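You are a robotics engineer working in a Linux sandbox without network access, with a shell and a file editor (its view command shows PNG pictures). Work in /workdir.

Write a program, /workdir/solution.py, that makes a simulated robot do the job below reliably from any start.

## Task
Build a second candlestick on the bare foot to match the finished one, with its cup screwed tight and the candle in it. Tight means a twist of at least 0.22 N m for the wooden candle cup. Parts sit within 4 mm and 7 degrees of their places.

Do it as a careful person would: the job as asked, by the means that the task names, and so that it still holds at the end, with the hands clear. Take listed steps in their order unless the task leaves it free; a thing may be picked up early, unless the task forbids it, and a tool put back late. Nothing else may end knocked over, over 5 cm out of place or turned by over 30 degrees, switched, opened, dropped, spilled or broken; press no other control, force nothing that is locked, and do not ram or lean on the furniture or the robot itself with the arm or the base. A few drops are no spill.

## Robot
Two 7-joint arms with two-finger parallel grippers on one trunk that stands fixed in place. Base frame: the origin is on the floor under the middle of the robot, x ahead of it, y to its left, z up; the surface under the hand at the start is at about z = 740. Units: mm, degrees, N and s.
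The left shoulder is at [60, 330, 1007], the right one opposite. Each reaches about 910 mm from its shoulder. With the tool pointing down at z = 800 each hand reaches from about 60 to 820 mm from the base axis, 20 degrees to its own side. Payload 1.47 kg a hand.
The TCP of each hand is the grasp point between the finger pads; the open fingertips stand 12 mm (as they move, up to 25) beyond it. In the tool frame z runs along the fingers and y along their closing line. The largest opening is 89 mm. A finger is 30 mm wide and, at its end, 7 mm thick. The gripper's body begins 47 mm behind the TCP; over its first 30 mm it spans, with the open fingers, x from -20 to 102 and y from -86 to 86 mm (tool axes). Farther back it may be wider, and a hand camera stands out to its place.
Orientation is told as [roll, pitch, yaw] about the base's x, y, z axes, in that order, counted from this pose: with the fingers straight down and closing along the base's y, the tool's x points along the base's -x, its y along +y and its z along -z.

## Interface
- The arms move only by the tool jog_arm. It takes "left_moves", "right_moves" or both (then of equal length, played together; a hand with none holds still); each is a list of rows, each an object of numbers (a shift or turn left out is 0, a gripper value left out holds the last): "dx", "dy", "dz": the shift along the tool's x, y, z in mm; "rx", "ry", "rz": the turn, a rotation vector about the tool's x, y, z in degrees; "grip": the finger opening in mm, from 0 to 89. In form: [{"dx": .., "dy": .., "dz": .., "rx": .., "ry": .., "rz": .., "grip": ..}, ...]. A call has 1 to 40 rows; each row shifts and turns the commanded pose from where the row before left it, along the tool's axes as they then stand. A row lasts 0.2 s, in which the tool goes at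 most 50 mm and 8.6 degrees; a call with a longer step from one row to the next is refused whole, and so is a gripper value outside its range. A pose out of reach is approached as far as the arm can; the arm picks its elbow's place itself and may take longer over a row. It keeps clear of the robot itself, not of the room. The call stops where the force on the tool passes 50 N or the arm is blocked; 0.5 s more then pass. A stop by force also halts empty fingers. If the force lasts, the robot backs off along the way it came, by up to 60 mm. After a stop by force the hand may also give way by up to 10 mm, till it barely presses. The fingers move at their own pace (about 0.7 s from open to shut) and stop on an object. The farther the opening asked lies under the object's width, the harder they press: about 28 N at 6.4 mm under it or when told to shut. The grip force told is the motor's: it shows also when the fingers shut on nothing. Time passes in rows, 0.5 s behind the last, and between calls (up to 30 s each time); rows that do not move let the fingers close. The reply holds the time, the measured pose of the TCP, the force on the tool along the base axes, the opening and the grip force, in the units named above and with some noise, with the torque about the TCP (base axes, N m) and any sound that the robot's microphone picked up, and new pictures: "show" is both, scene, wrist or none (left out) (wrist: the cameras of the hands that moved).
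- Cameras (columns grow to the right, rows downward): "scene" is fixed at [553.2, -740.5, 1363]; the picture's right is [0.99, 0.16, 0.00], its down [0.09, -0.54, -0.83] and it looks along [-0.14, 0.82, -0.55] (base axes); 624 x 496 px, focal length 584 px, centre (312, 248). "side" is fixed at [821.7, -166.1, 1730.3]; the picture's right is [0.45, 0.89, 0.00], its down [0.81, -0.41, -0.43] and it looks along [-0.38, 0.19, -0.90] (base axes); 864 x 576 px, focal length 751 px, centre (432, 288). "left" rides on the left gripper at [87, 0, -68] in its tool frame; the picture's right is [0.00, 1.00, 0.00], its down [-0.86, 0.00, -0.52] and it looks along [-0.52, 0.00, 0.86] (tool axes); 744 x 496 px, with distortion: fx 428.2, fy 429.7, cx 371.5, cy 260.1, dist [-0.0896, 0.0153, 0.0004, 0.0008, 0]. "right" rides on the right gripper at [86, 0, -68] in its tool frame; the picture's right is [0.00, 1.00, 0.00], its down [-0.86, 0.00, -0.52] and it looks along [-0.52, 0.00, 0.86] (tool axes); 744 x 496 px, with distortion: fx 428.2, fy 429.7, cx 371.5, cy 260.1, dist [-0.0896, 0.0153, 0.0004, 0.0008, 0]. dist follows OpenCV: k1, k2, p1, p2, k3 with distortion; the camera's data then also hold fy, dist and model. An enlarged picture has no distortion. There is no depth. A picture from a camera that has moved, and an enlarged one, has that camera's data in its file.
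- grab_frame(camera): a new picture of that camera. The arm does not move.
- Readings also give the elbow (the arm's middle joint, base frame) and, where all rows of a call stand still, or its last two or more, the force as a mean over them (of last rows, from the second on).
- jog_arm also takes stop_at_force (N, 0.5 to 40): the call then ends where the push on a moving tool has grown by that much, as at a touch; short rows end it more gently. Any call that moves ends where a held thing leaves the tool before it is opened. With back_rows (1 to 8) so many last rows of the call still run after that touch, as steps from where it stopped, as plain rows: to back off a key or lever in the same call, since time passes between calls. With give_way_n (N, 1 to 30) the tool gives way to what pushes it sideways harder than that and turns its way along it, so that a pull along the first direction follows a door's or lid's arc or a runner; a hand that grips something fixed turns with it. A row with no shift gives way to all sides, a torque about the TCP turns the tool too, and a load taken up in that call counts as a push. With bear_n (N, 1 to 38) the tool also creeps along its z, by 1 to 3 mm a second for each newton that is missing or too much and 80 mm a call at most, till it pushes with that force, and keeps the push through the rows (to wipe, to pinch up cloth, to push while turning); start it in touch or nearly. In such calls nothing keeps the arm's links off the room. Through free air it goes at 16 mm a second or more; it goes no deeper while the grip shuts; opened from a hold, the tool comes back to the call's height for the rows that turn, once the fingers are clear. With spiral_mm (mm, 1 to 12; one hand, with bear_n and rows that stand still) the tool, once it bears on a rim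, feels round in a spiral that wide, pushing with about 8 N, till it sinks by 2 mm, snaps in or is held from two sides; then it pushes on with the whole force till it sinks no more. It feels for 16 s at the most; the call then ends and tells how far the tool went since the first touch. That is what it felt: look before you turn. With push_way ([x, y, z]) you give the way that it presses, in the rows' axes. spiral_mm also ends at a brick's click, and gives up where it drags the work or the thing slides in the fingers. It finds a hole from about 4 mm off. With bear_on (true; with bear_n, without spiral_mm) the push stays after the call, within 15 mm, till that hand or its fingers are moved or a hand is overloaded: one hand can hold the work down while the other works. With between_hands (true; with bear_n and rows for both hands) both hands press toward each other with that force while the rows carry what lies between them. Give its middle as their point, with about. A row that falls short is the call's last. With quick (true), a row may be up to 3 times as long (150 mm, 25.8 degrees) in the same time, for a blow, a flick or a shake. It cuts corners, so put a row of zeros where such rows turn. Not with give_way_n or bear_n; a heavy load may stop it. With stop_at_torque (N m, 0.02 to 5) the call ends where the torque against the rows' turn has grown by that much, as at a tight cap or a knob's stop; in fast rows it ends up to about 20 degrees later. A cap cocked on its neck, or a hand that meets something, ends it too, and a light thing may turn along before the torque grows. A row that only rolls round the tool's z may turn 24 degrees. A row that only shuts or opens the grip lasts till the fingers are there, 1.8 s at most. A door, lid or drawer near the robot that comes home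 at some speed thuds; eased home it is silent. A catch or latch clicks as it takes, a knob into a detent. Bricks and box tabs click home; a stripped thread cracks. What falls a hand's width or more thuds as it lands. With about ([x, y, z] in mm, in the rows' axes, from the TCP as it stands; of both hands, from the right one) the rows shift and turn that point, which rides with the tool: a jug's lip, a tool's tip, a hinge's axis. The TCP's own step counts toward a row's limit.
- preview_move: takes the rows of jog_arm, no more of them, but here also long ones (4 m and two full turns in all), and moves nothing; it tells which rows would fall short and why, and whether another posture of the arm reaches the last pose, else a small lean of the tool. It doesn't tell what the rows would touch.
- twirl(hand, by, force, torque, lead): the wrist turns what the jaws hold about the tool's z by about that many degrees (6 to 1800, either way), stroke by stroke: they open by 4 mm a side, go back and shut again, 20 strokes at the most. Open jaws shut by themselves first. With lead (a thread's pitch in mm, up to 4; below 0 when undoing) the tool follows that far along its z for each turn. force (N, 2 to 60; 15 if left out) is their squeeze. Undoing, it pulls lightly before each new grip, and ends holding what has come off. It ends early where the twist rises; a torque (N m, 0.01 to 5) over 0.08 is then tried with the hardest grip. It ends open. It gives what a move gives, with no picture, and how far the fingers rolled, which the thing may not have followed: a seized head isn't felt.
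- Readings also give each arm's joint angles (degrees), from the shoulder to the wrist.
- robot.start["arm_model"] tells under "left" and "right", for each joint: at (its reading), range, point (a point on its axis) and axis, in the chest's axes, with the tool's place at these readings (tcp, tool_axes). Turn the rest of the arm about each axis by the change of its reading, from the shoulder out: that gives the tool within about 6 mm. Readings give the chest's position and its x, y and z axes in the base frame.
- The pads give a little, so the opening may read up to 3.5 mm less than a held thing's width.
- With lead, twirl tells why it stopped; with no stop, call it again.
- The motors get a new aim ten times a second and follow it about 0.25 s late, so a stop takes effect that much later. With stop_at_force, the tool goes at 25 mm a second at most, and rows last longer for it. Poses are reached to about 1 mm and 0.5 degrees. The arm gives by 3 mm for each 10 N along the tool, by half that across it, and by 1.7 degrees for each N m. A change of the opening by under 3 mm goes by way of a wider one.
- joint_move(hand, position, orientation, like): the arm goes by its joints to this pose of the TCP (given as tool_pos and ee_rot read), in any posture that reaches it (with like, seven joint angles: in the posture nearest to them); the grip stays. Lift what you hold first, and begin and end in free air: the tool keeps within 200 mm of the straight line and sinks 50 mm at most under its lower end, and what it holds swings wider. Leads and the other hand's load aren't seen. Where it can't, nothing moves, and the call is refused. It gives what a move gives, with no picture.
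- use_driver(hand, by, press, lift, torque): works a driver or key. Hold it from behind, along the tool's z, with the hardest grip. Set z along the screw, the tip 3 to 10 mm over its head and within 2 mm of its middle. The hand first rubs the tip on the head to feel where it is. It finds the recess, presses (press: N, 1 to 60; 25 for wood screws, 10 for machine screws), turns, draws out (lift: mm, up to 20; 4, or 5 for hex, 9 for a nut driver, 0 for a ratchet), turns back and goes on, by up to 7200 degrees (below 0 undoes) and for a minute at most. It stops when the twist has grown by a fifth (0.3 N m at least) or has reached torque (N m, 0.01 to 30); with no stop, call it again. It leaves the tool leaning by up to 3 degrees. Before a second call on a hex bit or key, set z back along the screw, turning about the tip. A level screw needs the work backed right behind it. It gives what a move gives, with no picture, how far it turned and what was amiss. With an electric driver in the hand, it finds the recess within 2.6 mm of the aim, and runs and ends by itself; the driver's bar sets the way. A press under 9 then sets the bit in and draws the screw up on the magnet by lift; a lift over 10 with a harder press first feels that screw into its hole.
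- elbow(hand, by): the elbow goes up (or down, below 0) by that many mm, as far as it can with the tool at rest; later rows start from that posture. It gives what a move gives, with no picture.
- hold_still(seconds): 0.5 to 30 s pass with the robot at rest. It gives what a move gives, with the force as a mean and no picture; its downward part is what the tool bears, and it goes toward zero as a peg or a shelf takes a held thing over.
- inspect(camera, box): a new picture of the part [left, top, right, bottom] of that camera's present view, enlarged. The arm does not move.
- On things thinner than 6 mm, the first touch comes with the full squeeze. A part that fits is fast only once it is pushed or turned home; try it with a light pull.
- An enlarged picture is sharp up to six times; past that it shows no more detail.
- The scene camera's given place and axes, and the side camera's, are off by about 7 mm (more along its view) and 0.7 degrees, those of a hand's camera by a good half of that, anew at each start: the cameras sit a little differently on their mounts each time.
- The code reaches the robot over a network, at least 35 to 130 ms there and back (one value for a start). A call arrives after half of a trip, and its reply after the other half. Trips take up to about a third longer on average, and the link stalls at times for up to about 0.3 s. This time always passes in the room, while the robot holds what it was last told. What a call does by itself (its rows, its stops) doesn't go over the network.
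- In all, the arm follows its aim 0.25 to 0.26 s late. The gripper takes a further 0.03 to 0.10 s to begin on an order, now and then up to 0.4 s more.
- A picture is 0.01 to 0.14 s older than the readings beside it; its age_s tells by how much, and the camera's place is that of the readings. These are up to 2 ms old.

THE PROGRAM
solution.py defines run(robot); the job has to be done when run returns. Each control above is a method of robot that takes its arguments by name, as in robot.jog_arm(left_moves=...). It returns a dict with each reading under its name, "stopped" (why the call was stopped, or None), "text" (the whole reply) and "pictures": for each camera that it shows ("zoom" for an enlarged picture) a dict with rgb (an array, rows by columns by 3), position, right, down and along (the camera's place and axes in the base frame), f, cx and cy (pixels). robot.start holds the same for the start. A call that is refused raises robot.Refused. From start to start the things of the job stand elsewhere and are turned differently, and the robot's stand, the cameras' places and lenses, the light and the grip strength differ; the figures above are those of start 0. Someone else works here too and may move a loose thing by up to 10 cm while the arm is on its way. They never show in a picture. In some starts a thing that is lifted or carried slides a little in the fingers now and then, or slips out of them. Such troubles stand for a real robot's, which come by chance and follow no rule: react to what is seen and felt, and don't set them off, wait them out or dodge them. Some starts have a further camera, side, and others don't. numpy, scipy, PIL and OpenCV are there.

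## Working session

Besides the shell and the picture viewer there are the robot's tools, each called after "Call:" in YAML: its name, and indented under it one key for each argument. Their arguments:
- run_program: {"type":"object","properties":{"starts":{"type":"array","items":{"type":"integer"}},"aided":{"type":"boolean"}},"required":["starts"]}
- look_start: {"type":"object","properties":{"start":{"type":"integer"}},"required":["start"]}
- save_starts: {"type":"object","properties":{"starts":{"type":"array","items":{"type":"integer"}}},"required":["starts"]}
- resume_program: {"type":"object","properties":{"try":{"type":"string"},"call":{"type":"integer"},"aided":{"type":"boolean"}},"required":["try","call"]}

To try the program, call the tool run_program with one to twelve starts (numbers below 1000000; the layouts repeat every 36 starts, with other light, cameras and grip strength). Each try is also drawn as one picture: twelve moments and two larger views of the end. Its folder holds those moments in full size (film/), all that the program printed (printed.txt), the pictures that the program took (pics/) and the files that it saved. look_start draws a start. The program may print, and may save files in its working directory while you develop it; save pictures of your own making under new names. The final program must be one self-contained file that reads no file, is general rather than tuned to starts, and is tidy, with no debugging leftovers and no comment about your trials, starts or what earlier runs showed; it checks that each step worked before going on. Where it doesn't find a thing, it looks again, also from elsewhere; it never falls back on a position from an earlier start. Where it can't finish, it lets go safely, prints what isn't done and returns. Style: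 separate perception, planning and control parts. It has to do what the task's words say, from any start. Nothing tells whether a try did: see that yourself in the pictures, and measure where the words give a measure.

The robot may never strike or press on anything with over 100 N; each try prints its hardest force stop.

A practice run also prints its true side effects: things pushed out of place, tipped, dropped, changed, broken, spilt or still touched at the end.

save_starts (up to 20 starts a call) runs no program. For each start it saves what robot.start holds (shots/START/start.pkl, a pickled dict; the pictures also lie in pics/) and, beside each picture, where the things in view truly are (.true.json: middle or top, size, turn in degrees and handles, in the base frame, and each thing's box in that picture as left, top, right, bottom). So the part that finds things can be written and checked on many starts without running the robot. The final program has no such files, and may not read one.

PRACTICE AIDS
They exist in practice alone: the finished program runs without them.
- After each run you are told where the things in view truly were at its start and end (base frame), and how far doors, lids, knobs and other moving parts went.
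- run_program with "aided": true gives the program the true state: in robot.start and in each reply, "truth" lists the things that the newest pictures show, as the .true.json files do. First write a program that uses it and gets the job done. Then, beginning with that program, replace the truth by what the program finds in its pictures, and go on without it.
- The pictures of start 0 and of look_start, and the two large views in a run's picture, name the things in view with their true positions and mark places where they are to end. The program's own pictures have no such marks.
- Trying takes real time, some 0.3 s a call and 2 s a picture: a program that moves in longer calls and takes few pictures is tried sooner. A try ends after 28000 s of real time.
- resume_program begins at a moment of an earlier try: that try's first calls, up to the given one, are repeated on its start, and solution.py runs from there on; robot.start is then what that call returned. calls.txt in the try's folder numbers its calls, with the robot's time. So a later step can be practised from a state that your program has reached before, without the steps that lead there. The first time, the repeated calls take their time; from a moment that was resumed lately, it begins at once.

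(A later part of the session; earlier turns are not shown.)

```bash
cd /workdir && wc -l src/*.py && cat src/a_head.py src/b_parts.py
```

```text
   48 src/a_head.py
  107 src/b_parts.py
  284 src/c_vision.py
  337 src/d_scene.py
  441 src/e_plan.py
  108 src/f_hand.py
 1325 total
"""Build a second candlestick on the bare foot, to match the finished one.

Perception fits the outlines of turned parts to pictures, planning chooses grasps and
collision-free postures, and control moves the hands and checks every step.
Lengths are in mm and forces in N; positions are in the base frame unless noted.
"""
import functools
import itertools
import math
from dataclasses import dataclass, field

import cv2
import numpy as np
from scipy import linalg, ndimage
from scipy.spatial.transform import Rotation

UP = np.array([0.0, 0.0, 1.0])
TOOL_DOWN = np.diag([-1.0, 1.0, -1.0])
TABLE_Z = 740.0
CAMERA_ON_HAND = np.array([86.5, 0.0, -68.0])
HANDS = ("left", "right")


class Setback(Exception):
    """A step did not go as planned; it is worth looking again and retrying."""


class GiveUp(Exception):
    """The job cannot be finished."""


def unit(vector):
    return vector / np.maximum(np.linalg.norm(vector, axis=-1, keepdims=True), 1e-12)


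def turn(rotation_vector):
    return Rotation.from_rotvec(rotation_vector).as_matrix()


def angle_between(a, b):
    return math.degrees(math.acos(np.clip(unit(a) @ unit(b), -1.0, 1.0)))


def tool_rotation(heading, lean):
    """Tool axes for fingers that lean towards a heading, with the camera below them."""
    return Rotation.from_euler("ZY", [heading, -lean], degrees=True).as_matrix() @ TOOL_DOWN


# --------------------------------------------------------------------------------------
# The things of the job
# --------------------------------------------------------------------------------------

class Shape:
    """A turned part, given by its profile: (radius, height) from the bottom round to the top.

    The pads close on its width with their lowest corner at pad_height; roughness is how far
    its outline strays from the profile; tilts are those at which it can lie when it has fallen.
    """

    CELL = 0.5

    def __init__(self, name, looks, profile, width=0.0, pad_height=0.0, roughness=0.15, tilts=()):
        self.name, self.looks, self.width, self.pad_height = name, looks, width, pad_height
        self.roughness, self.tilts = roughness, tilts
        self.profile = np.array(profile, float)
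        self.radius, self.height = self.profile.max(0)
        wide = self.profile[self.profile[:, 0] >= self.radius - 1.0, 1]
        self.band = wide.min(), wide.max()
        sides = np.roll(self.profile, -1, 0) - self.profile
        self.normals = unit(sides[:, ::-1] * [1.0, -1.0])
        section = np.zeros((int(self.height / self.CELL) + 2, int(self.radius / self.CELL) + 2), np.uint8)
        cv2.fillPoly(section, [np.round(self.profile / self.CELL).astype(np.int32)], 1)
        self.section = ndimage.binary_erosion(np.hstack([section[:, :1], section]))[:, 1:]

    def fallen_ways(self):
        """(tilt, heading) of the ways in which it may lie."""
        return [(tilt, heading) for tilt in self.tilts
                for heading in range(0, 1 if tilt == 180 else 360 if 180 in self.tilts else 180, 15)]

    def contains(self, points):
        """Which points, given in the part's own frame, lie inside its material."""
        rows = np.round(points[..., 2] / self.CELL).astype(int)
        columns = np.round(np.hypot(points[..., 0], points[..., 1]) / self.CELL).astype(int)
        return self.section[np.clip(rows, 0, len(self.section) - 1),
                            np.minimum(columns, self.section.shape[1] - 1)]


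def arc(middle, radii, first, last, count):
    angles = np.radians(np.linspace(first, last, count))
    return [tuple(point) for point in middle + radii * np.c_[np.cos(angles), np.sin(angles)]]


def twist_profile(length):
    return [(BORE, 0), (20.3, 0), (20.3, 3), (19.8, 3.5), (19.8, length - 3.5), (20.3, length - 3), (20.3, length),
            (BORE, length)]


@dataclass(frozen=True)
class Looks:
    """How much lighter, redder and bluer than the table a thing is, and how clear its edges."""
    lighter: tuple = (-9.0, 9.0)
    redder: tuple = (-9.0, 9.0)
    bluer: tuple = (-9.0, 9.0)
    least_merit: float = 0.55


WOOD = Looks(lighter=(-9.0, -0.35), redder=(0.03, 0.2))
GREEN = Looks(redder=(-9.0, -0.15))
PINK = Looks(redder=(0.22, 9.0))
PALE = Looks(lighter=(-0.35, 9.0), redder=(-0.1, 0.2), least_merit=0.45)
WREATHED = Looks(lighter=(-9.0, -0.6), bluer=(-9.0, 0.0), least_merit=0.3)
METAL = Looks(bluer=(0.03, 9.0), least_merit=0.2)

DISC_TOP, BOSS_TOP, BOSS_RADIUS, ROD_TOP, ROD_RADIUS = 14.0, 30.0, 29.0, 199.5, 4.0
RING_MIDDLE, CUP_FLOOR, BORE = 40.0, 19.0, 4.6
DISC_PROFILE = [(0, 0), (58, 0), (60, 3), (60, 10), (57, DISC_TOP)]

FOOT = Shape("foot", WOOD, DISC_PROFILE + [
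    (BOSS_RADIUS, DISC_TOP), (BOSS_RADIUS, 28), (27, BOSS_TOP), (ROD_RADIUS, BOSS_TOP),
    (ROD_RADIUS, 198), (2.7, ROD_TOP), (0, ROD_TOP)], 2 * ROD_RADIUS, 40.0)
RING = Shape("ring", GREEN, arc((40.5, 8.5), (8.5, 8.5), -90, 240, 12), 17.0, 2.5, roughness=1.2)
BELL = Shape("bell", WOOD, [(BORE, 0), (27, 0), (27, 9.5), (25, 11.3), (21, 13.3), (18.7, 16.5), (17.7, 20),
                              (BORE, 20)], 52.0, 1.0, tilts=(90, 180))
LONG_TWIST = Shape("long twist", WOOD, twist_profile(62), 40.0, 20.0, roughness=0.4, tilts=(90,))
BEAD = Shape("bead", PALE, [(BORE, 0), *arc((0, 13), (25.7, 16.6), -51.5, 51.5, 11), (BORE, 26)], 50.0, 2.5,
             tilts=(90,))
SHORT_TWIST = Shape("short twist", WOOD, twist_profile(38), 40.0, 4.0, roughness=0.4, tilts=(90,))
COLLAR = Shape("collar", PINK, [(BORE, 0), (23, 0), (24.5, 1.5), (24.5, 10.5), (23, 12), (BORE, 12)], 48.0, 1.0, tilts=(90,))
CUP = Shape("cup", WOOD, [(0, 0), (14.5, 0), (14.5, 2), (11.5, 8), (23.5, 12), (27.5, 16), (27.5, 31),
                            (26.5, 32), (23.5, 32), (23.5, CUP_FLOOR), (0, CUP_FLOOR)], 55.0, 10.0,
            tilts=(51, 90, 180))
CANDLE = Shape("candle", PALE, [(0, 0), (22.5, 0), (22.5, 73), (21, 75), (0, 75)], 45.0, 35.0, tilts=(90,))
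TIN = Shape("tin", METAL, [(0, 0), (54, 0), (54, 118), (0, 118)], roughness=0.6)

COLUMN = (BELL, LONG_TWIST, BEAD, SHORT_TWIST, COLLAR, CUP)
PARTS = (RING, *COLUMN, CANDLE)
SEATS = dict(zip(COLUMN, itertools.accumulate((part.height for part in COLUMN), initial=BOSS_TOP)))
SEATS.update({RING: DISC_TOP, CANDLE: SEATS[CUP] + CUP_FLOOR})


def candlestick(name, parts):
    """The foot with the given parts of its column on it, as one shape."""
    profile = [tuple(point) for point in FOOT.profile if point[0] > BORE]
    for part in parts:
        if part is not RING:
            profile += [(r, z + SEATS[part]) for r, z in part.profile if r > BORE]
    top = profile[-1][1]
    rod = [(ROD_RADIUS, top), *FOOT.profile[-3:]] if top < ROD_TOP else [(0, top)]
    hold = (BELL.width, BOSS_TOP + 4.0) if BELL in parts else (FOOT.width, FOOT.pad_height)
    return Shape(name, WREATHED, [(0, 0), *profile, *rod], *hold, roughness=0.25)


FINISHED = candlestick("finished candlestick", PARTS)
```

```bash
cd /workdir && cat src/c_vision.py
```

```text
# --------------------------------------------------------------------------------------
# Perception: outlines in single pictures
# --------------------------------------------------------------------------------------

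@dataclass(frozen=True)
class Pose:
    """Where a turned part is: the middle of its underside and the way its axis points."""
    base: np.ndarray
    axis: np.ndarray = field(default_factory=UP.copy)

    @classmethod
    def resting(cls, shape, spot, tilt=0.0, heading=0.0):
        """A part on the table with its middle over a spot and its axis tilted to a heading."""
        tilt, heading = math.radians(tilt), math.radians(heading)
        axis = np.array([math.sin(tilt) * math.cos(heading), math.sin(tilt) * math.sin(heading), math.cos(tilt)])
        lowest = np.min(shape.profile @ [-math.sin(tilt), math.cos(tilt)])
        return cls(np.r_[spot[:2] - axis[:2] * shape.height / 2.0, TABLE_Z - lowest], axis)

    def frame(self, eye):
        """The part's own axes, with x turned towards the eye."""
        side = unit(np.cross(self.axis, eye - self.base + 1e-6))
        return np.column_stack([np.cross(side, self.axis), side, self.axis])

    def middle(self, shape):
        return self.base + self.axis * shape.height / 2.0


def hidden_by(shape, pose, points, eye):
    """Which points the part hides from the eye."""
    frame = pose.frame(eye)
    local, rays = (points - pose.base) @ frame, unit(eye - points) @ frame
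    flat = np.maximum(np.sum(rays[:, :2] ** 2, 1), 1e-9)
    nearest = -np.sum(local[:, :2] * rays[:, :2], 1) / flat
    spare = shape.radius ** 2 - np.sum((local[:, :2] + nearest[:, None] * rays[:, :2]) ** 2, 1)
    half = np.sqrt(np.maximum(spare, 0.0) / flat)
    ends = (np.array([0.0, shape.height]) - local[:, 2:]) / np.where(rays[:, 2:], rays[:, 2:], 1e-9)
    first = np.maximum.reduce([nearest - half, ends.min(1), np.full(len(points), 0.5)])
    last = np.minimum(nearest + half, ends.max(1))
    distances = first[:, None] + (last - first)[:, None] * np.linspace(0.0, 1.0, 28) ** 2
    inside = shape.contains(local[:, None] + distances[..., None] * rays[:, None])
    return (last > first) & inside.any(1)


@dataclass
class Outline:
    """Points on the edges that a part shows, with the edges' run and the surface's normal."""
    points: np.ndarray
    tangents: np.ndarray
    normals: np.ndarray
    is_limb: np.ndarray

    @classmethod
    def of(cls, shape, pose, eye, spacing):
        frame = pose.frame(eye)
        distance, _, height = (eye - pose.base) @ frame
        rows, travelled = [], 0.5

        def add(radius, z, angles, run, normal, is_limb):
            radial = np.c_[np.cos(angles), np.sin(angles), 0.0 * angles]
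            tangents = np.cross(UP, radial) if run is None else run[0] * radial + run[1] * UP
            rows.append(np.c_[np.reshape(radius, (-1, 1)) * radial + np.reshape(z, (-1, 1)) * UP, tangents,
                              normal[0] * radial + normal[1] * UP, np.broadcast_to(is_limb, len(angles))])

        for index, (radius, z) in enumerate(shape.profile):
            before, after = shape.normals[index - 1], shape.normals[index]
            if radius > 0 and before[0] * after[1] > before[1] * after[0]:
                count = int(2.0 * math.pi * radius / spacing) + 4
                angles = (np.arange(count) + 0.37 * index) * 2.0 * math.pi / count
                faces = [n[0] * (distance * np.cos(angles) - radius) + n[1] * (height - z) > 0
                         for n in (before, after)]
                limb = faces[0] != faces[1]
                keep = limb | (faces[0] & faces[1] & (before @ after < 0.5))
                add(radius, z, angles[keep], None, before + after, limb[keep])
            run = shape.profile[(index + 1) % len(shape.profile)] - (radius, z)
            if after[0] > 0.05:
                cosine = (radius - after[1] * (height - z) / after[0]) / max(distance, 1e-6)
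                length = np.linalg.norm(run) * distance / math.hypot(distance, height - z)
                count, travelled = divmod(travelled + length / spacing, 1.0)
                count = int(count)
                if abs(cosine) < 1.0 and count:
                    shares = np.tile((np.arange(count) + 0.5) / count, 2)
                    add(radius + shares * run[0], z + shares * run[1],
                        np.repeat([math.acos(cosine), -math.acos(cosine)], count), unit(run), after, True)
        rows = np.vstack(rows)
        outline = cls(pose.base + rows[:, :3] @ frame.T, rows[:, 3:6] @ frame.T, rows[:, 6:9] @ frame.T,
                      rows[:, 9] > 0)
        return outline.where(~hidden_by(shape, pose, outline.points, eye))

    def where(self, keep):
        return Outline(self.points[keep], self.tangents[keep], self.normals[keep], self.is_limb[keep])


class Picture:
    """One camera frame: where points appear in it, and what is seen there."""

    def __init__(self, camera, data, mounts):
        self.camera, self.mounts = camera, mounts
        self.given_position = np.array(data["position"], float)
        self.given_axes = Rotation.from_matrix(
            np.column_stack([data["right"], data["down"], data["along"]])).as_matrix()
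        self.focal = np.array([data["f"], data.get("fy", data["f"])], float)
        self.centre = np.array([data["cx"], data["cy"]], float)
        self.distortion = np.array(data.get("dist", np.zeros(5)), float)
        self.colours = np.asarray(data["rgb"], np.float32)
        self.usable = np.zeros(self.colours.shape[:2], np.uint8)
        self.usable[3:-3, 3:-3] = 1

    @property
    def eye(self):
        return self.given_position + self.given_axes @ self.mounts[self.camera][:3]

    @property
    def axes(self):
        return self.given_axes @ turn(self.mounts[self.camera][3:])

    def project(self, points):
        local = (points - self.eye) @ self.axes
        flat = np.clip(local[..., :2] / np.maximum(local[..., 2:], 1.0), -1.4, 1.4)
        k1, k2, p1, p2, k3 = self.distortion
        x, y = flat[..., 0], flat[..., 1]
        r2 = x * x + y * y
        gain = 1.0 + r2 * (k1 + r2 * (k2 + r2 * k3))
        return self.centre + self.focal * np.stack([x * gain + 2 * p1 * x * y + p2 * (r2 + 2 * x * x),
                                                    y * gain + 2 * p2 * x * y + p1 * (r2 + 2 * y * y)], -1)

    def pixels_per_mm(self, point):
        return self.focal[0] / max((point - self.eye) @ self.axes[:, 2], 20.0)

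    def cover(self, points, margin=0):
        """Leaves the convex hull of the points out of all measurements."""
        hull = cv2.convexHull(np.round(self.project(points)).astype(np.int32))
        cv2.fillConvexPoly(self.usable, hull, 0)
        cv2.polylines(self.usable, [hull], True, 0, 2 * margin + 1)

    def ride_on(self, position, rotation, opening):
        """Ties the camera to the pose of its hand, and leaves out the fingers."""
        self.given_position = position + rotation @ CAMERA_ON_HAND
        half, tip = opening / 2.0, fingertip(opening)
        for side in (-1.0, 1.0):
            pad = [(x, half + y, tip - z) for x in (-15, 15) for y, z in ((0, 0), (7, 0), (0, 38), (9, 38))]
            link = [(x, half + y, tip - z) for x in (-12, 12) for y, z in ((0, 30), (10, 16), (22, 36), (45, 62), (0, 62))]
            for corners in (pad, link):
                self.cover(position + (np.array(corners) * [1.0, side, 1.0]) @ rotation.T,
                           6 if self.mounts[self.camera].any() else 20)

    def shows(self, pixels):
        columns, rows = np.moveaxis(np.round(pixels).astype(int), -1, 0)
        return self.usable[np.clip(rows, 0, self.usable.shape[0] - 1),
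                           np.clip(columns, 0, self.usable.shape[1] - 1)] > 0

    def sample(self, image, pixels):
        flat = pixels.reshape(len(pixels), -1, 2).astype(np.float32)
        values = cv2.remap(image, flat, None, cv2.INTER_LINEAR, borderMode=cv2.BORDER_REPLICATE)
        return values.reshape(*pixels.shape[:-1], -1)

    def greenness(self):
        red, green, blue = np.moveaxis(cv2.GaussianBlur(self.colours, (0, 0), 0.7), -1, 0)
        return (green - red) / (red + green + blue + 20.0)

    def edge_map(self):
        """For each pixel and each of eight directions, how clearly an edge runs across it."""
        smooth = cv2.GaussianBlur(self.colours, (0, 0), 0.8)
        gain = 1.0 / (0.25 * cv2.blur(smooth.mean(2), (7, 7)) + 9.0)
        right, down = (cv2.Sobel(smooth, cv2.CV_32F, *order) for order in ((1, 0), (0, 1)))
        slopes = np.stack([np.linalg.norm(math.cos(angle) * right + math.sin(angle) * down, axis=2)
                           for angle in np.arange(8) * math.pi / 8.0], -1)
        return np.tanh(np.maximum(slopes - 1.3 * np.roll(slopes, 4, 2), 0.0) * gain[..., None]).astype(np.float16)

    def edges(self, shape, pose, others=(), density=40, floor=TABLE_Z):
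        """The visible outline, its pixels and the outward directions across it."""
        scale = self.pixels_per_mm(pose.middle(shape))
        outline = Outline.of(shape, pose, self.eye, max(2.0 / scale, 6.3 * min(shape.radius, 35.0) / density))
        keep = outline.points[:, 2] > floor + 2.0
        for other, its_pose in others:
            keep &= ~hidden_by(other, its_pose, outline.points, self.eye)
        outline = outline.where(keep)
        pixels = self.project(outline.points)
        along = unit(self.project(outline.points + 0.1 * outline.tangents) - pixels)
        across = along[:, ::-1] * [1.0, -1.0]
        outward = np.sum((self.project(outline.points + 0.1 * outline.normals) - pixels) * across, 1)
        across *= np.where(outward < 0, -1.0, 1.0)[:, None]
        keep = self.shows(pixels)
        return outline.where(keep), pixels[keep], across[keep], keep.mean() if len(keep) else 0.0

    def edge_strength(self, shape, pixels, across, offsets, blur):
        """How much of an edge lies at each offset across the outline; 1 is a clear one."""
        along = across[:, ::-1] * [1.0, -1.0]
        step = offsets[1] - offsets[0]
        margin = int(3.0 * blur / step) + 1
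        wide = np.arange(-margin, len(offsets) + margin) * step + offsets[0]
        grid = (pixels[:, None, None] + wide[:, None, None] * across[:, None, None]
                + np.linspace(-2.0, 2.0, 5)[:, None] * blur * along[:, None, None])
        values = self.sample(self.greenness if shape.looks is GREEN else self.colours, grid).mean(2)
        slope = ndimage.gaussian_filter1d(values, blur / step, 1, order=1) * (math.hypot(blur, 0.9) / step)
        if shape.looks is GREEN:
            strength = np.maximum(-slope[..., 0], 0.0) / 0.015
        else:
            strength = np.linalg.norm(slope, axis=2) / (0.04 * values.mean((1, 2))[:, None] + 1.5)
        return strength[:, margin:-margin]


@dataclass
class Fit:
    """A part's pose as one picture shows it."""
    pose: Pose
    support: float
    visible: float
    point: np.ndarray = None
    covariance: np.ndarray = None


def fit_outline(picture, shape, pose, slides, swings=(), others=()):
    """Moves a part until its outline lies on the picture's edges.

    Slides are shifts and swings rotation vectors, each as long as it is likely to be needed.
    """
    slides, swings = np.reshape(slides, (-1, 3)), np.reshape(swings, (-1, 3))
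    count, start = len(slides), pose
    scale = picture.pixels_per_mm(pose.middle(shape))
    blur = max(0.7, 0.7 * shape.roughness * scale)
    noise = math.hypot(0.3, shape.roughness * scale)
    total = np.zeros(count + len(swings) + 1)
    for share in (1.0, 0.3, 0.0, 0.0, 0.0):
        outline, pixels, across, visible = picture.edges(shape, pose, others, 110,
                                                         TABLE_Z + pose.base[2] - start.base[2])
        if len(pixels) < 12:
            return Fit(start, 0.0, 0.0)
        pivot = outline.points.mean(0)
        moves = [*slides, *(np.cross(swing, outline.points - pivot) for swing in swings)]
        jacobian = np.column_stack([np.sum((picture.project(outline.points + 0.05 * move) - pixels) * across, 1)
                                    * 20.0 for move in moves] + [0.5 * noise * outline.is_limb])
        pixels = pixels + (total[-1] * jacobian[:, -1:]) * across
        reach = 5.0 * noise + 2.5 * share * np.linalg.norm(jacobian, axis=1).max()
        offsets = np.arange(-reach, reach + 0.25, max(0.25, blur / 3.0))
        strength = picture.edge_strength(shape, pixels, across, offsets, blur)
        if share:
            step = share * np.r_[best_shift(share * jacobian[:, :-1], offsets, strength), 0.0]
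        else:
            found, clear = nearest_edges(offsets, strength, reach)
            step = np.zeros(len(total))
            for _ in range(4):
                trust = 0.3 * clear / (noise + (found - jacobian @ step) ** 2 / (2.0 * noise)) ** 2
                normal, pull = (jacobian.T * trust) @ jacobian, (jacobian.T * trust) @ found
                caution = np.r_[np.full(count, 0.05), np.ones(len(total) - count)]
                step = np.linalg.solve(normal + np.diag(caution), pull - caution * total)
        total += step
        spin = turn(step[count:-1] @ swings)
        pose = Pose(pivot + step[:count] @ slides + spin @ (pose.base - pivot), spin @ pose.axis)
    support = np.mean(clear * (np.abs(found - jacobian @ step) < 2.5 * noise))
    covariance = slides.T @ np.linalg.inv(normal + np.diag(caution))[:count, :count] @ slides
    return Fit(pose, float(support), visible, pivot + step[:count] @ slides, covariance)


def best_shift(jacobian, offsets, strength):
    """The step, tried on a grid, by which the outline meets the most edges."""
    _, sizes, ways = np.linalg.svd(jacobian, full_matrices=False)
    pitch = offsets[1] - offsets[0]
    wanted = 2.5 * sizes / math.sqrt(len(jacobian)) / pitch
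    coarseness = 2.0
    while np.prod(2 * np.round(wanted / coarseness) + 1) > 3000:
        coarseness *= 1.2
    ranges = [np.linspace(-2.5, 2.5, 2 * n + 1) if n else [0.0]
              for n in np.round(wanted / coarseness).astype(int)]
    trials = np.stack(np.meshgrid(*ranges), -1).reshape(-1, len(ranges)) @ ways
    met = ndimage.gaussian_filter1d(np.tanh(strength), 0.5 * coarseness, 1)
    index = np.clip(np.round((trials @ jacobian.T - offsets[0]) / pitch).astype(int), 0, len(offsets) - 1)
    merit = met[np.arange(len(jacobian)), index].mean(1)
    return trials[np.argmax(merit * (1.0 - 0.01 * np.sum(trials ** 2, 1)))]


def nearest_edges(offsets, strength, reach):
    """For each line across the outline, where its likeliest edge is and how clear."""
    before, peak, after = strength[:, :-2], strength[:, 1:-1], strength[:, 2:]
    merit = np.where((peak > before) & (peak >= after), np.sqrt(np.minimum(peak, 4.0)), 0.0)
    merit *= np.exp(-2.0 * (offsets[1:-1] / reach) ** 2)
    rows, best = np.arange(len(strength)), merit.argmax(1)
    before, peak, after = before[rows, best], peak[rows, best], after[rows, best]
    between = np.clip(0.5 * (after - before) / np.maximum(2.0 * peak - before - after, 1e-6), -0.5, 0.5)
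    clear = np.clip((peak - 0.2) / 0.6, 0.0, 1.0) * (merit[rows, best] > 0)
    return offsets[1:-1][best] + between * (offsets[1] - offsets[0]), clear
```

```bash
cd /workdir && cat src/d_scene.py
```

```text
# --------------------------------------------------------------------------------------
# Perception: the table and what is on it
# --------------------------------------------------------------------------------------

class Adjustment:
    """Finds the cameras' mounting errors and the things' places together, by least squares."""

    def __init__(self, cameras):
        self.columns = {camera: 6 * index + np.arange(6) for index, camera in enumerate(cameras)}
        self.spreads = np.concatenate([np.array([4.0, 4.0, 10.0, 0.008, 0.008, 0.008])
                                       * (0.6 if camera in HANDS else 1.0) for camera in cameras])
        self.guesses = np.zeros(len(self.spreads))
        self.mounts = {camera: np.zeros(6) for camera in cameras}
        self.equations = []
        self.solve()

    def add_place(self, position, spread):
        """Adds the two unknowns of a place on the table, and returns their columns."""
        self.guesses = np.r_[self.guesses, position[:2]]
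        self.spreads = np.r_[self.spreads, spread, spread]
        self.values = np.r_[self.values, position[:2]]
        self.covariance = linalg.block_diag(self.covariance, np.eye(2) * spread ** 2)
        return len(self.spreads) - 2 + np.arange(2)

    def tie(self, place, other, spread):
        """Notes that two places are likely the same."""
        self.equations.append((np.r_[place, other], np.hstack([np.eye(2), -np.eye(2)]) / spread, np.zeros(2)))

    def slopes(self, picture, point):
        """How a point moves in the camera's frame with its place and the camera's mount."""
        local = (point - picture.eye) @ picture.axes
        return local, np.hstack([picture.given_axes.T[:, :2], -np.eye(3), np.cross(np.eye(3), local)])

    def doubt(self, picture, place, point, least):
        """Three shifts, each as long as the point is likely to seem out of place that way."""
        columns = np.r_[place, self.columns[picture.camera]]
        slopes = picture.given_axes @ self.slopes(picture, point)[1]
        sizes, ways = np.linalg.eigh(slopes @ self.covariance[np.ix_(columns, columns)] @ slopes.T)
        return (ways * np.sqrt(sizes + least ** 2)).T

    def add_sighting(self, picture, place, offset, fit):
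        """Notes where a picture shows the point that lies at an offset from a place."""
        local, slopes = self.slopes(picture, fit.point)
        distance = np.linalg.norm(local)
        covariance = (picture.axes.T @ fit.covariance @ picture.axes + np.outer(local, local) * 0.008 ** 2
                      + np.eye(3) * (0.15 ** 2 + (0.0004 * distance) ** 2))
        weights = np.linalg.inv(np.linalg.cholesky(covariance)) * fit.support
        known = picture.given_axes.T @ (offset - picture.given_position)
        self.equations.append((np.r_[place, self.columns[picture.camera]], weights @ slopes,
                               weights @ (local - known)))

    def solve(self):
        """Solves again and again, each time trusting the equations that fit badly less."""
        trust = np.ones(len(self.equations))
        for _ in range(10):
            normal, pull = np.diag(self.spreads ** -2.0), self.guesses / self.spreads ** 2
            for weight, (columns, rows, values) in zip(trust, self.equations):
                normal[np.ix_(columns, columns)] += weight * rows.T @ rows
                pull[columns] += weight * rows.T @ values
            self.covariance = np.linalg.inv(normal)
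            self.values = self.covariance @ pull
            trust = [1.0 / (1.0 + np.sum((rows @ self.values[columns] - values) ** 2) / 4.0)
                     for columns, rows, values in self.equations]
        for camera, columns in self.columns.items():
            self.mounts[camera] = self.values[columns]


class Search:
    """Finds things on the table in a set of pictures taken from above."""

    PITCH = 3.0
    CORNER = np.array([120.0, -660.0])
    CELLS = (360, 440)

    def __init__(self, pictures, mishap=False):
        self.pictures, self.mishap = pictures, mishap
        self.grid = self.CORNER + self.PITCH * np.moveaxis(np.indices(self.CELLS), 0, -1)
        points = np.dstack([self.grid, np.full(self.CELLS, TABLE_Z + 3.0)])
        middle = np.linalg.norm(self.grid - (580.0, 0.0), axis=2) < 260.0
        self.table_tones, layers = [], []
        for picture in pictures:
            pixels = picture.project(points)
            tones, shown = np.log(picture.sample(picture.colours, pixels) + 4.0), picture.shows(pixels)
            known = tones[shown & middle] if (shown & middle).any() else tones.reshape(-1, 3)
            self.table_tones.append(np.median(known[known.sum(1) >= np.median(known.sum(1))], 0))
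            layers.append(np.where(shown[..., None], tones - self.table_tones[-1], np.inf))
        counts = np.isfinite(layers).sum(0, keepdims=True)
        mosaic = np.take_along_axis(np.sort(layers, 0), counts // 2, 0)[0]
        mosaic[counts[0] == 0] = -3.0
        bare = (np.ptp(mosaic, axis=2) < 0.17) & (np.abs(mosaic.mean(2)) < 0.5)
        labels, _ = ndimage.label(ndimage.binary_opening(bare, iterations=4))
        top = labels == np.argmax(np.bincount(labels[middle], weights=labels[middle] > 0))
        self.table = cv2.convexHull(self.grid[top].astype(np.float32))[:, 0]
        on_table = np.zeros(self.CELLS, np.uint8)
        cv2.fillConvexPoly(on_table, np.round((self.table - self.CORNER) / self.PITCH).astype(np.int32)[:, ::-1], 1)
        mosaic[on_table == 0] = np.median(mosaic[top], 0)
        coded = np.clip(200.0 + 100.0 * mosaic, 0, 255).astype(np.uint8)
        difference = coded - cv2.medianBlur(coded, 61).astype(float)
        oddness = np.hypot(difference.mean(2) / 25.0, np.ptp(difference, axis=2) / 7.0)
        self.oddness = np.tanh(oddness) * ndimage.binary_erosion(on_table, iterations=2)

    def spots(self, shape, count, taken):
        """The likeliest spots for a thing of this size, away from those already taken."""
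        reach = int(shape.radius / self.PITCH)
        disc = cv2.getStructuringElement(cv2.MORPH_ELLIPSE, (2 * reach + 1,) * 2).astype(float)
        oddness = self.oddness.copy()
        for other, pose in taken:
            oddness[np.linalg.norm(self.grid - pose.middle(other)[:2], axis=2) < other.radius + 10.0] = 0.0
        merit = cv2.filter2D(oddness, -1, disc / disc.sum())
        for _ in range(count):
            cell = np.unravel_index(np.argmax(merit), self.CELLS)
            if merit[cell] > 0.1:
                yield self.grid[cell]
            merit[np.linalg.norm(self.grid - self.grid[cell], axis=2) < max(shape.radius, 35.0)] = 0.0

    def match(self, shape, pose, play, others=()):
        """Slides a pose over the table to where the edges fit best; gives it with its merit."""
        steps = np.arange(-20.0, 21.0, 1.25)
        shifts = np.stack(np.meshgrid(steps, steps, indexing="ij"), -1)
        merits, weights = 0.0, 0.4
        for picture in self.pictures:
            if not picture.shows(picture.project(pose.base)):
                continue
            outline, pixels, across, visible = picture.edges(shape, pose, others)
            if visible < 0.5:
                continue
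            slopes = np.stack([picture.project(outline.points + way) - pixels for way in np.eye(3)[:2]])
            moved = np.round(pixels + np.tensordot(shifts, slopes, 1)).astype(int)
            moved = np.clip(moved, 0, np.array(picture.usable.shape[::-1]) - 1)
            way = np.round(np.arctan2(across[:, 1], across[:, 0]) * 8.0 / math.pi).astype(int) % 8
            merit = picture.edge_map[moved[..., 1], moved[..., 0], way].mean(-1, dtype=np.float32)
            weight = visible * min(1.0, picture.pixels_per_mm(pose.base) / 0.8) ** 2
            merit = ndimage.maximum_filter(merit, 2 * round(play / 1.25) + 1)
            merits, weights = merits + weight * ndimage.gaussian_filter(merit, play / 2.5), weights + weight
        merits = merits / weights + np.zeros(shifts.shape[:2])
        best = np.unravel_index(np.argmax(merits), merits.shape)
        return Pose(pose.base + np.r_[shifts[best], 0.0], pose.axis), merits[best]

    def tone(self, shape, pose):
        """How much lighter, redder and bluer than the table the thing is, as logarithms."""
        angles = np.arange(12) * math.pi / 6.0
        circle = np.c_[np.cos(angles), np.sin(angles), 0.0 * angles] @ pose.frame(np.zeros(3)).T
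        points = pose.base + circle * 0.75 * shape.radius + pose.axis * np.average(shape.band, weights=(1, 3))
        tones = []
        for picture, table_tone in zip(self.pictures, self.table_tones):
            pixels = picture.project(points)
            tones += list((np.log(picture.sample(picture.colours, pixels) + 4.0) - table_tone)[picture.shows(pixels)])
        red, green, blue = np.array(tones or [np.zeros(3)]).T
        return np.median([(red + green + blue) / 3.0, red - green, blue - green], 1)

    def has_colour(self, shape, pose):
        ranges = shape.looks.lighter, shape.looks.redder, shape.looks.bluer
        return all(low <= value <= high for value, (low, high) in zip(self.tone(shape, pose), ranges))

    def find(self, shapes, known, play):
        """Poses for as many of the shapes as can be found beside the known (shape, pose).

        Large things are looked for first; a part that is not found standing, also lying.
        """
        found = {}
        small = [shape for shape in shapes if shape.radius < 35.0]
        for group in [[shape] for shape in shapes if shape not in small] + [small]:
            present = [*known, *found.items()]
            trials = []
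            for spot in self.spots(group[0], len(group) + 4, present) if group else ():
                for shape in group:
                    trials += self.trials(shape, spot, [(0.0, 0.0)], play)
            chosen = self.choose(trials, present)
            doubtful = [shape for shape in group if shape.tilts and chosen.get(shape, (0.0,))[0] < 0.76]
            settled = present + [(shape, pose) for shape, (_, pose) in chosen.items() if shape not in doubtful]
            for spot in self.spots(group[0], len(doubtful) + 3, settled) if doubtful and self.mishap else ():
                for shape in doubtful:
                    trials += self.trials(shape, spot, shape.fallen_ways(), play)
            found.update({shape: pose for shape, (_, pose) in self.choose(trials, present).items()})
        return found

    def trials(self, shape, spot, ways, play):
        """(merit, shape, pose) for those ways (tilt, heading) to rest near a spot that fit."""
        matches = [self.match(shape, Pose.resting(shape, spot, *way), play) for way in ways]
        return [(merit, shape, pose) for pose, merit in matches
                if merit > shape.looks.least_merit and self.has_colour(shape, pose)]

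    @staticmethod
    def choose(trials, present):
        """The best trial for each shape, no two things in one place."""
        chosen, present = {}, list(present)
        for merit, shape, pose in sorted(trials, key=lambda trial: -trial[0]):
            if shape not in chosen and all(np.linalg.norm((pose.middle(shape) - its_pose.middle(other))[:2])
                                           > max(shape.radius, other.radius) + 5.0 for other, its_pose in present):
                chosen[shape] = merit, pose
                present.append((shape, pose))
        return chosen


@dataclass
class Thing:
    """Something that rests on the table; its place is that of its middle."""
    shape: Shape
    place: np.ndarray
    tilt: float = 0.0
    heading: float = 0.0


class Scene:
    """What is known of the table and the things on it, kept up to date from pictures."""

    def __init__(self, cameras):
        self.adjustment = Adjustment(cameras)
        self.things = {}
        self.built = []
        self.stick, self.stick_is_lost = FOOT, False
        self.table = None

    def pose(self, name):
        thing = self.things[name]
        return Pose.resting(thing.shape, self.adjustment.values[thing.place], thing.tilt, thing.heading)

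    def seat(self, part):
        return Pose(self.pose(FOOT.name).base + SEATS[part] * UP)

    def solids(self, without=()):
        """(shape, pose) of all that stands on the table."""
        solids = [(thing.shape, self.pose(name)) for name, thing in self.things.items() if name not in without]
        return solids + [(RING, self.seat(RING))] * (RING in self.built and RING.name not in without)

    def put(self, shape, pose, spread=4.0):
        """Notes a thing at a new place, or at its old one after it may have been nudged."""
        old, middle = self.things.get(shape.name), pose.middle(shape)
        place = self.adjustment.add_place(middle, 4.0)
        if old and np.linalg.norm(self.adjustment.values[old.place] - middle[:2]) < 2.0 * spread:
            self.adjustment.tie(place, old.place, spread)
        tilt = min((0.0, *shape.tilts), key=lambda tilt: abs(tilt - angle_between(pose.axis, UP)))
        self.things[shape.name] = Thing(shape, place, tilt, math.degrees(math.atan2(pose.axis[1], pose.axis[0])))

    def add_to_stick(self, part):
        self.built.append(part)
        self.things.pop(part.name, None)
        self.stick = self.things[FOOT.name].shape = candlestick(FOOT.name, self.built)

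    def sight(self, picture, name, least=0.7):
        """Fits a thing where it is expected, and notes the sighting if it is a good one."""
        thing, pose = self.things[name], self.pose(name)
        slides = self.adjustment.doubt(picture, thing.place, pose.middle(thing.shape), least)
        swings = [0.06 * UP] * (thing.tilt % 180.0 > 0)
        fit = fit_outline(picture, thing.shape, pose, slides, swings, self.solids([name]))
        if fit.support > 0.5 and fit.visible > 0.3:
            offset = fit.point - fit.pose.middle(thing.shape) + pose.middle(thing.shape)[2] * UP
            self.adjustment.add_sighting(picture, thing.place, offset, fit)
            if swings:
                thing.heading = math.degrees(math.atan2(fit.pose.axis[1], fit.pose.axis[0]))
        return fit

    def sight_all(self, picture, within):
        """Sights every thing that the picture shows from no farther than the given distance."""
        fits = {}
        for name, thing in self.things.items():
            middle = self.pose(name).middle(thing.shape)
            near = np.linalg.norm(middle - picture.eye) < within
            if near and thing.shape is not TIN and picture.shows(picture.project(thing.shape.profile[:, 1:] * UP
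                                                                                 + self.pose(name).base)).any():
                fits[name] = self.sight(picture, name)
        return fits

    def first_survey(self, pictures):
        """Finds everything, adjusts the cameras by it, and then does so again more closely."""
        for play in (6.0, 2.5):
            search = Search(pictures)
            self.adjustment.equations.clear()
            self.things.clear()
            self.note(search.find([FOOT, FINISHED, TIN, *PARTS], [], play), pictures)
        self.table = search.table

    def survey(self, pictures, wanted, held):
        """Finds the stick and the loose parts anew, also a wanted part that fell onto the stick."""
        search = Search(pictures, mishap=True)
        for part in PARTS:
            self.things.pop(part.name, None)
        known = self.solids([FOOT.name, RING.name])
        large = [shape for shape in (self.stick, FINISHED) if shape is self.stick or shape.name not in self.things]
        found = search.find(large, known, 2.5)
        self.stick_is_lost = self.stick not in found
        self.note(found, pictures)
        if wanted not in (None, held, *self.built) and not self.stick_is_lost:
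            seat = self.seat(wanted)
            pose, merit = search.match(wanted, seat, 2.5, self.solids())
            if merit > wanted.looks.least_merit and np.linalg.norm(pose.base - seat.base) < 6.0 \
                    and search.has_colour(wanted, pose):
                self.add_to_stick(wanted)
        loose = [part for part in PARTS if part not in (held, *self.built)]
        found = search.find(loose, self.solids(), 2.5)
        self.note(found, pictures)
        self.search = search

    def note(self, found, pictures):
        for shape, pose in found.items():
            self.put(shape, pose)
        for picture, shape in itertools.product(pictures, found):
            if shape is not TIN and picture.shows(picture.project(self.pose(shape.name).base)):
                self.sight(picture, shape.name)
        self.adjustment.solve()

    def posts(self, without=()):
        """Upright posts (x, y, radius, bottom, top) that cover the things and the wall behind them."""
        if self.table is None:
            return [(650.0, 0.0, 520.0, TABLE_Z, TABLE_Z + FINISHED.height + 8.0)]
        posts = []
        for name, thing in self.things.items():
            shape, middle = thing.shape, self.pose(name).middle(thing.shape)
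            if name == FOOT.name and self.stick_is_lost:
                sizes = [(160.0, shape.height)]
            elif name in without:
                sizes = []
            elif name in (FOOT.name, FINISHED.name):
                column = shape.profile[shape.profile[:, 0] > BORE, 1].max()
                sizes = [(shape.radius, BOSS_TOP if shape is not FOOT else DISC_TOP), (BOSS_RADIUS, column),
                         (ROD_RADIUS, shape.height + 4.0 * (column > ROD_TOP))]
            elif thing.tilt % 180.0:
                sizes = [(math.hypot(shape.radius, shape.height / 2.0), 2.0 * shape.radius)]
            else:
                sizes = [(shape.radius, shape.height)]
            posts += [(*middle[:2], radius, TABLE_Z, TABLE_Z + top) for radius, top in sizes]
        if FINISHED.name in self.things:
            corners = cv2.boxPoints(cv2.minAreaRect(self.table))
            sides = (corners + np.roll(corners, 1, 0)) / 2.0
            outward = unit(sides - corners.mean(0))
            back = np.argmin(np.sum((sides - self.pose(FINISHED.name).base[:2]) * outward, 1))
            posts.append((*(sides[back] + 5000.0 * outward[back]), 5000.0, 0.0, 3000.0))
        return posts

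    def room_at(self, spots, without):
        """How far each spot is from the table's edge and from the things on it."""
        room = np.array([cv2.pointPolygonTest(self.table, tuple(spot), True) for spot in spots.tolist()])
        for x, y, radius, _, _ in self.posts(without):
            room = np.minimum(room, np.linalg.norm(spots - (x, y), axis=1) - radius)
        return room
```

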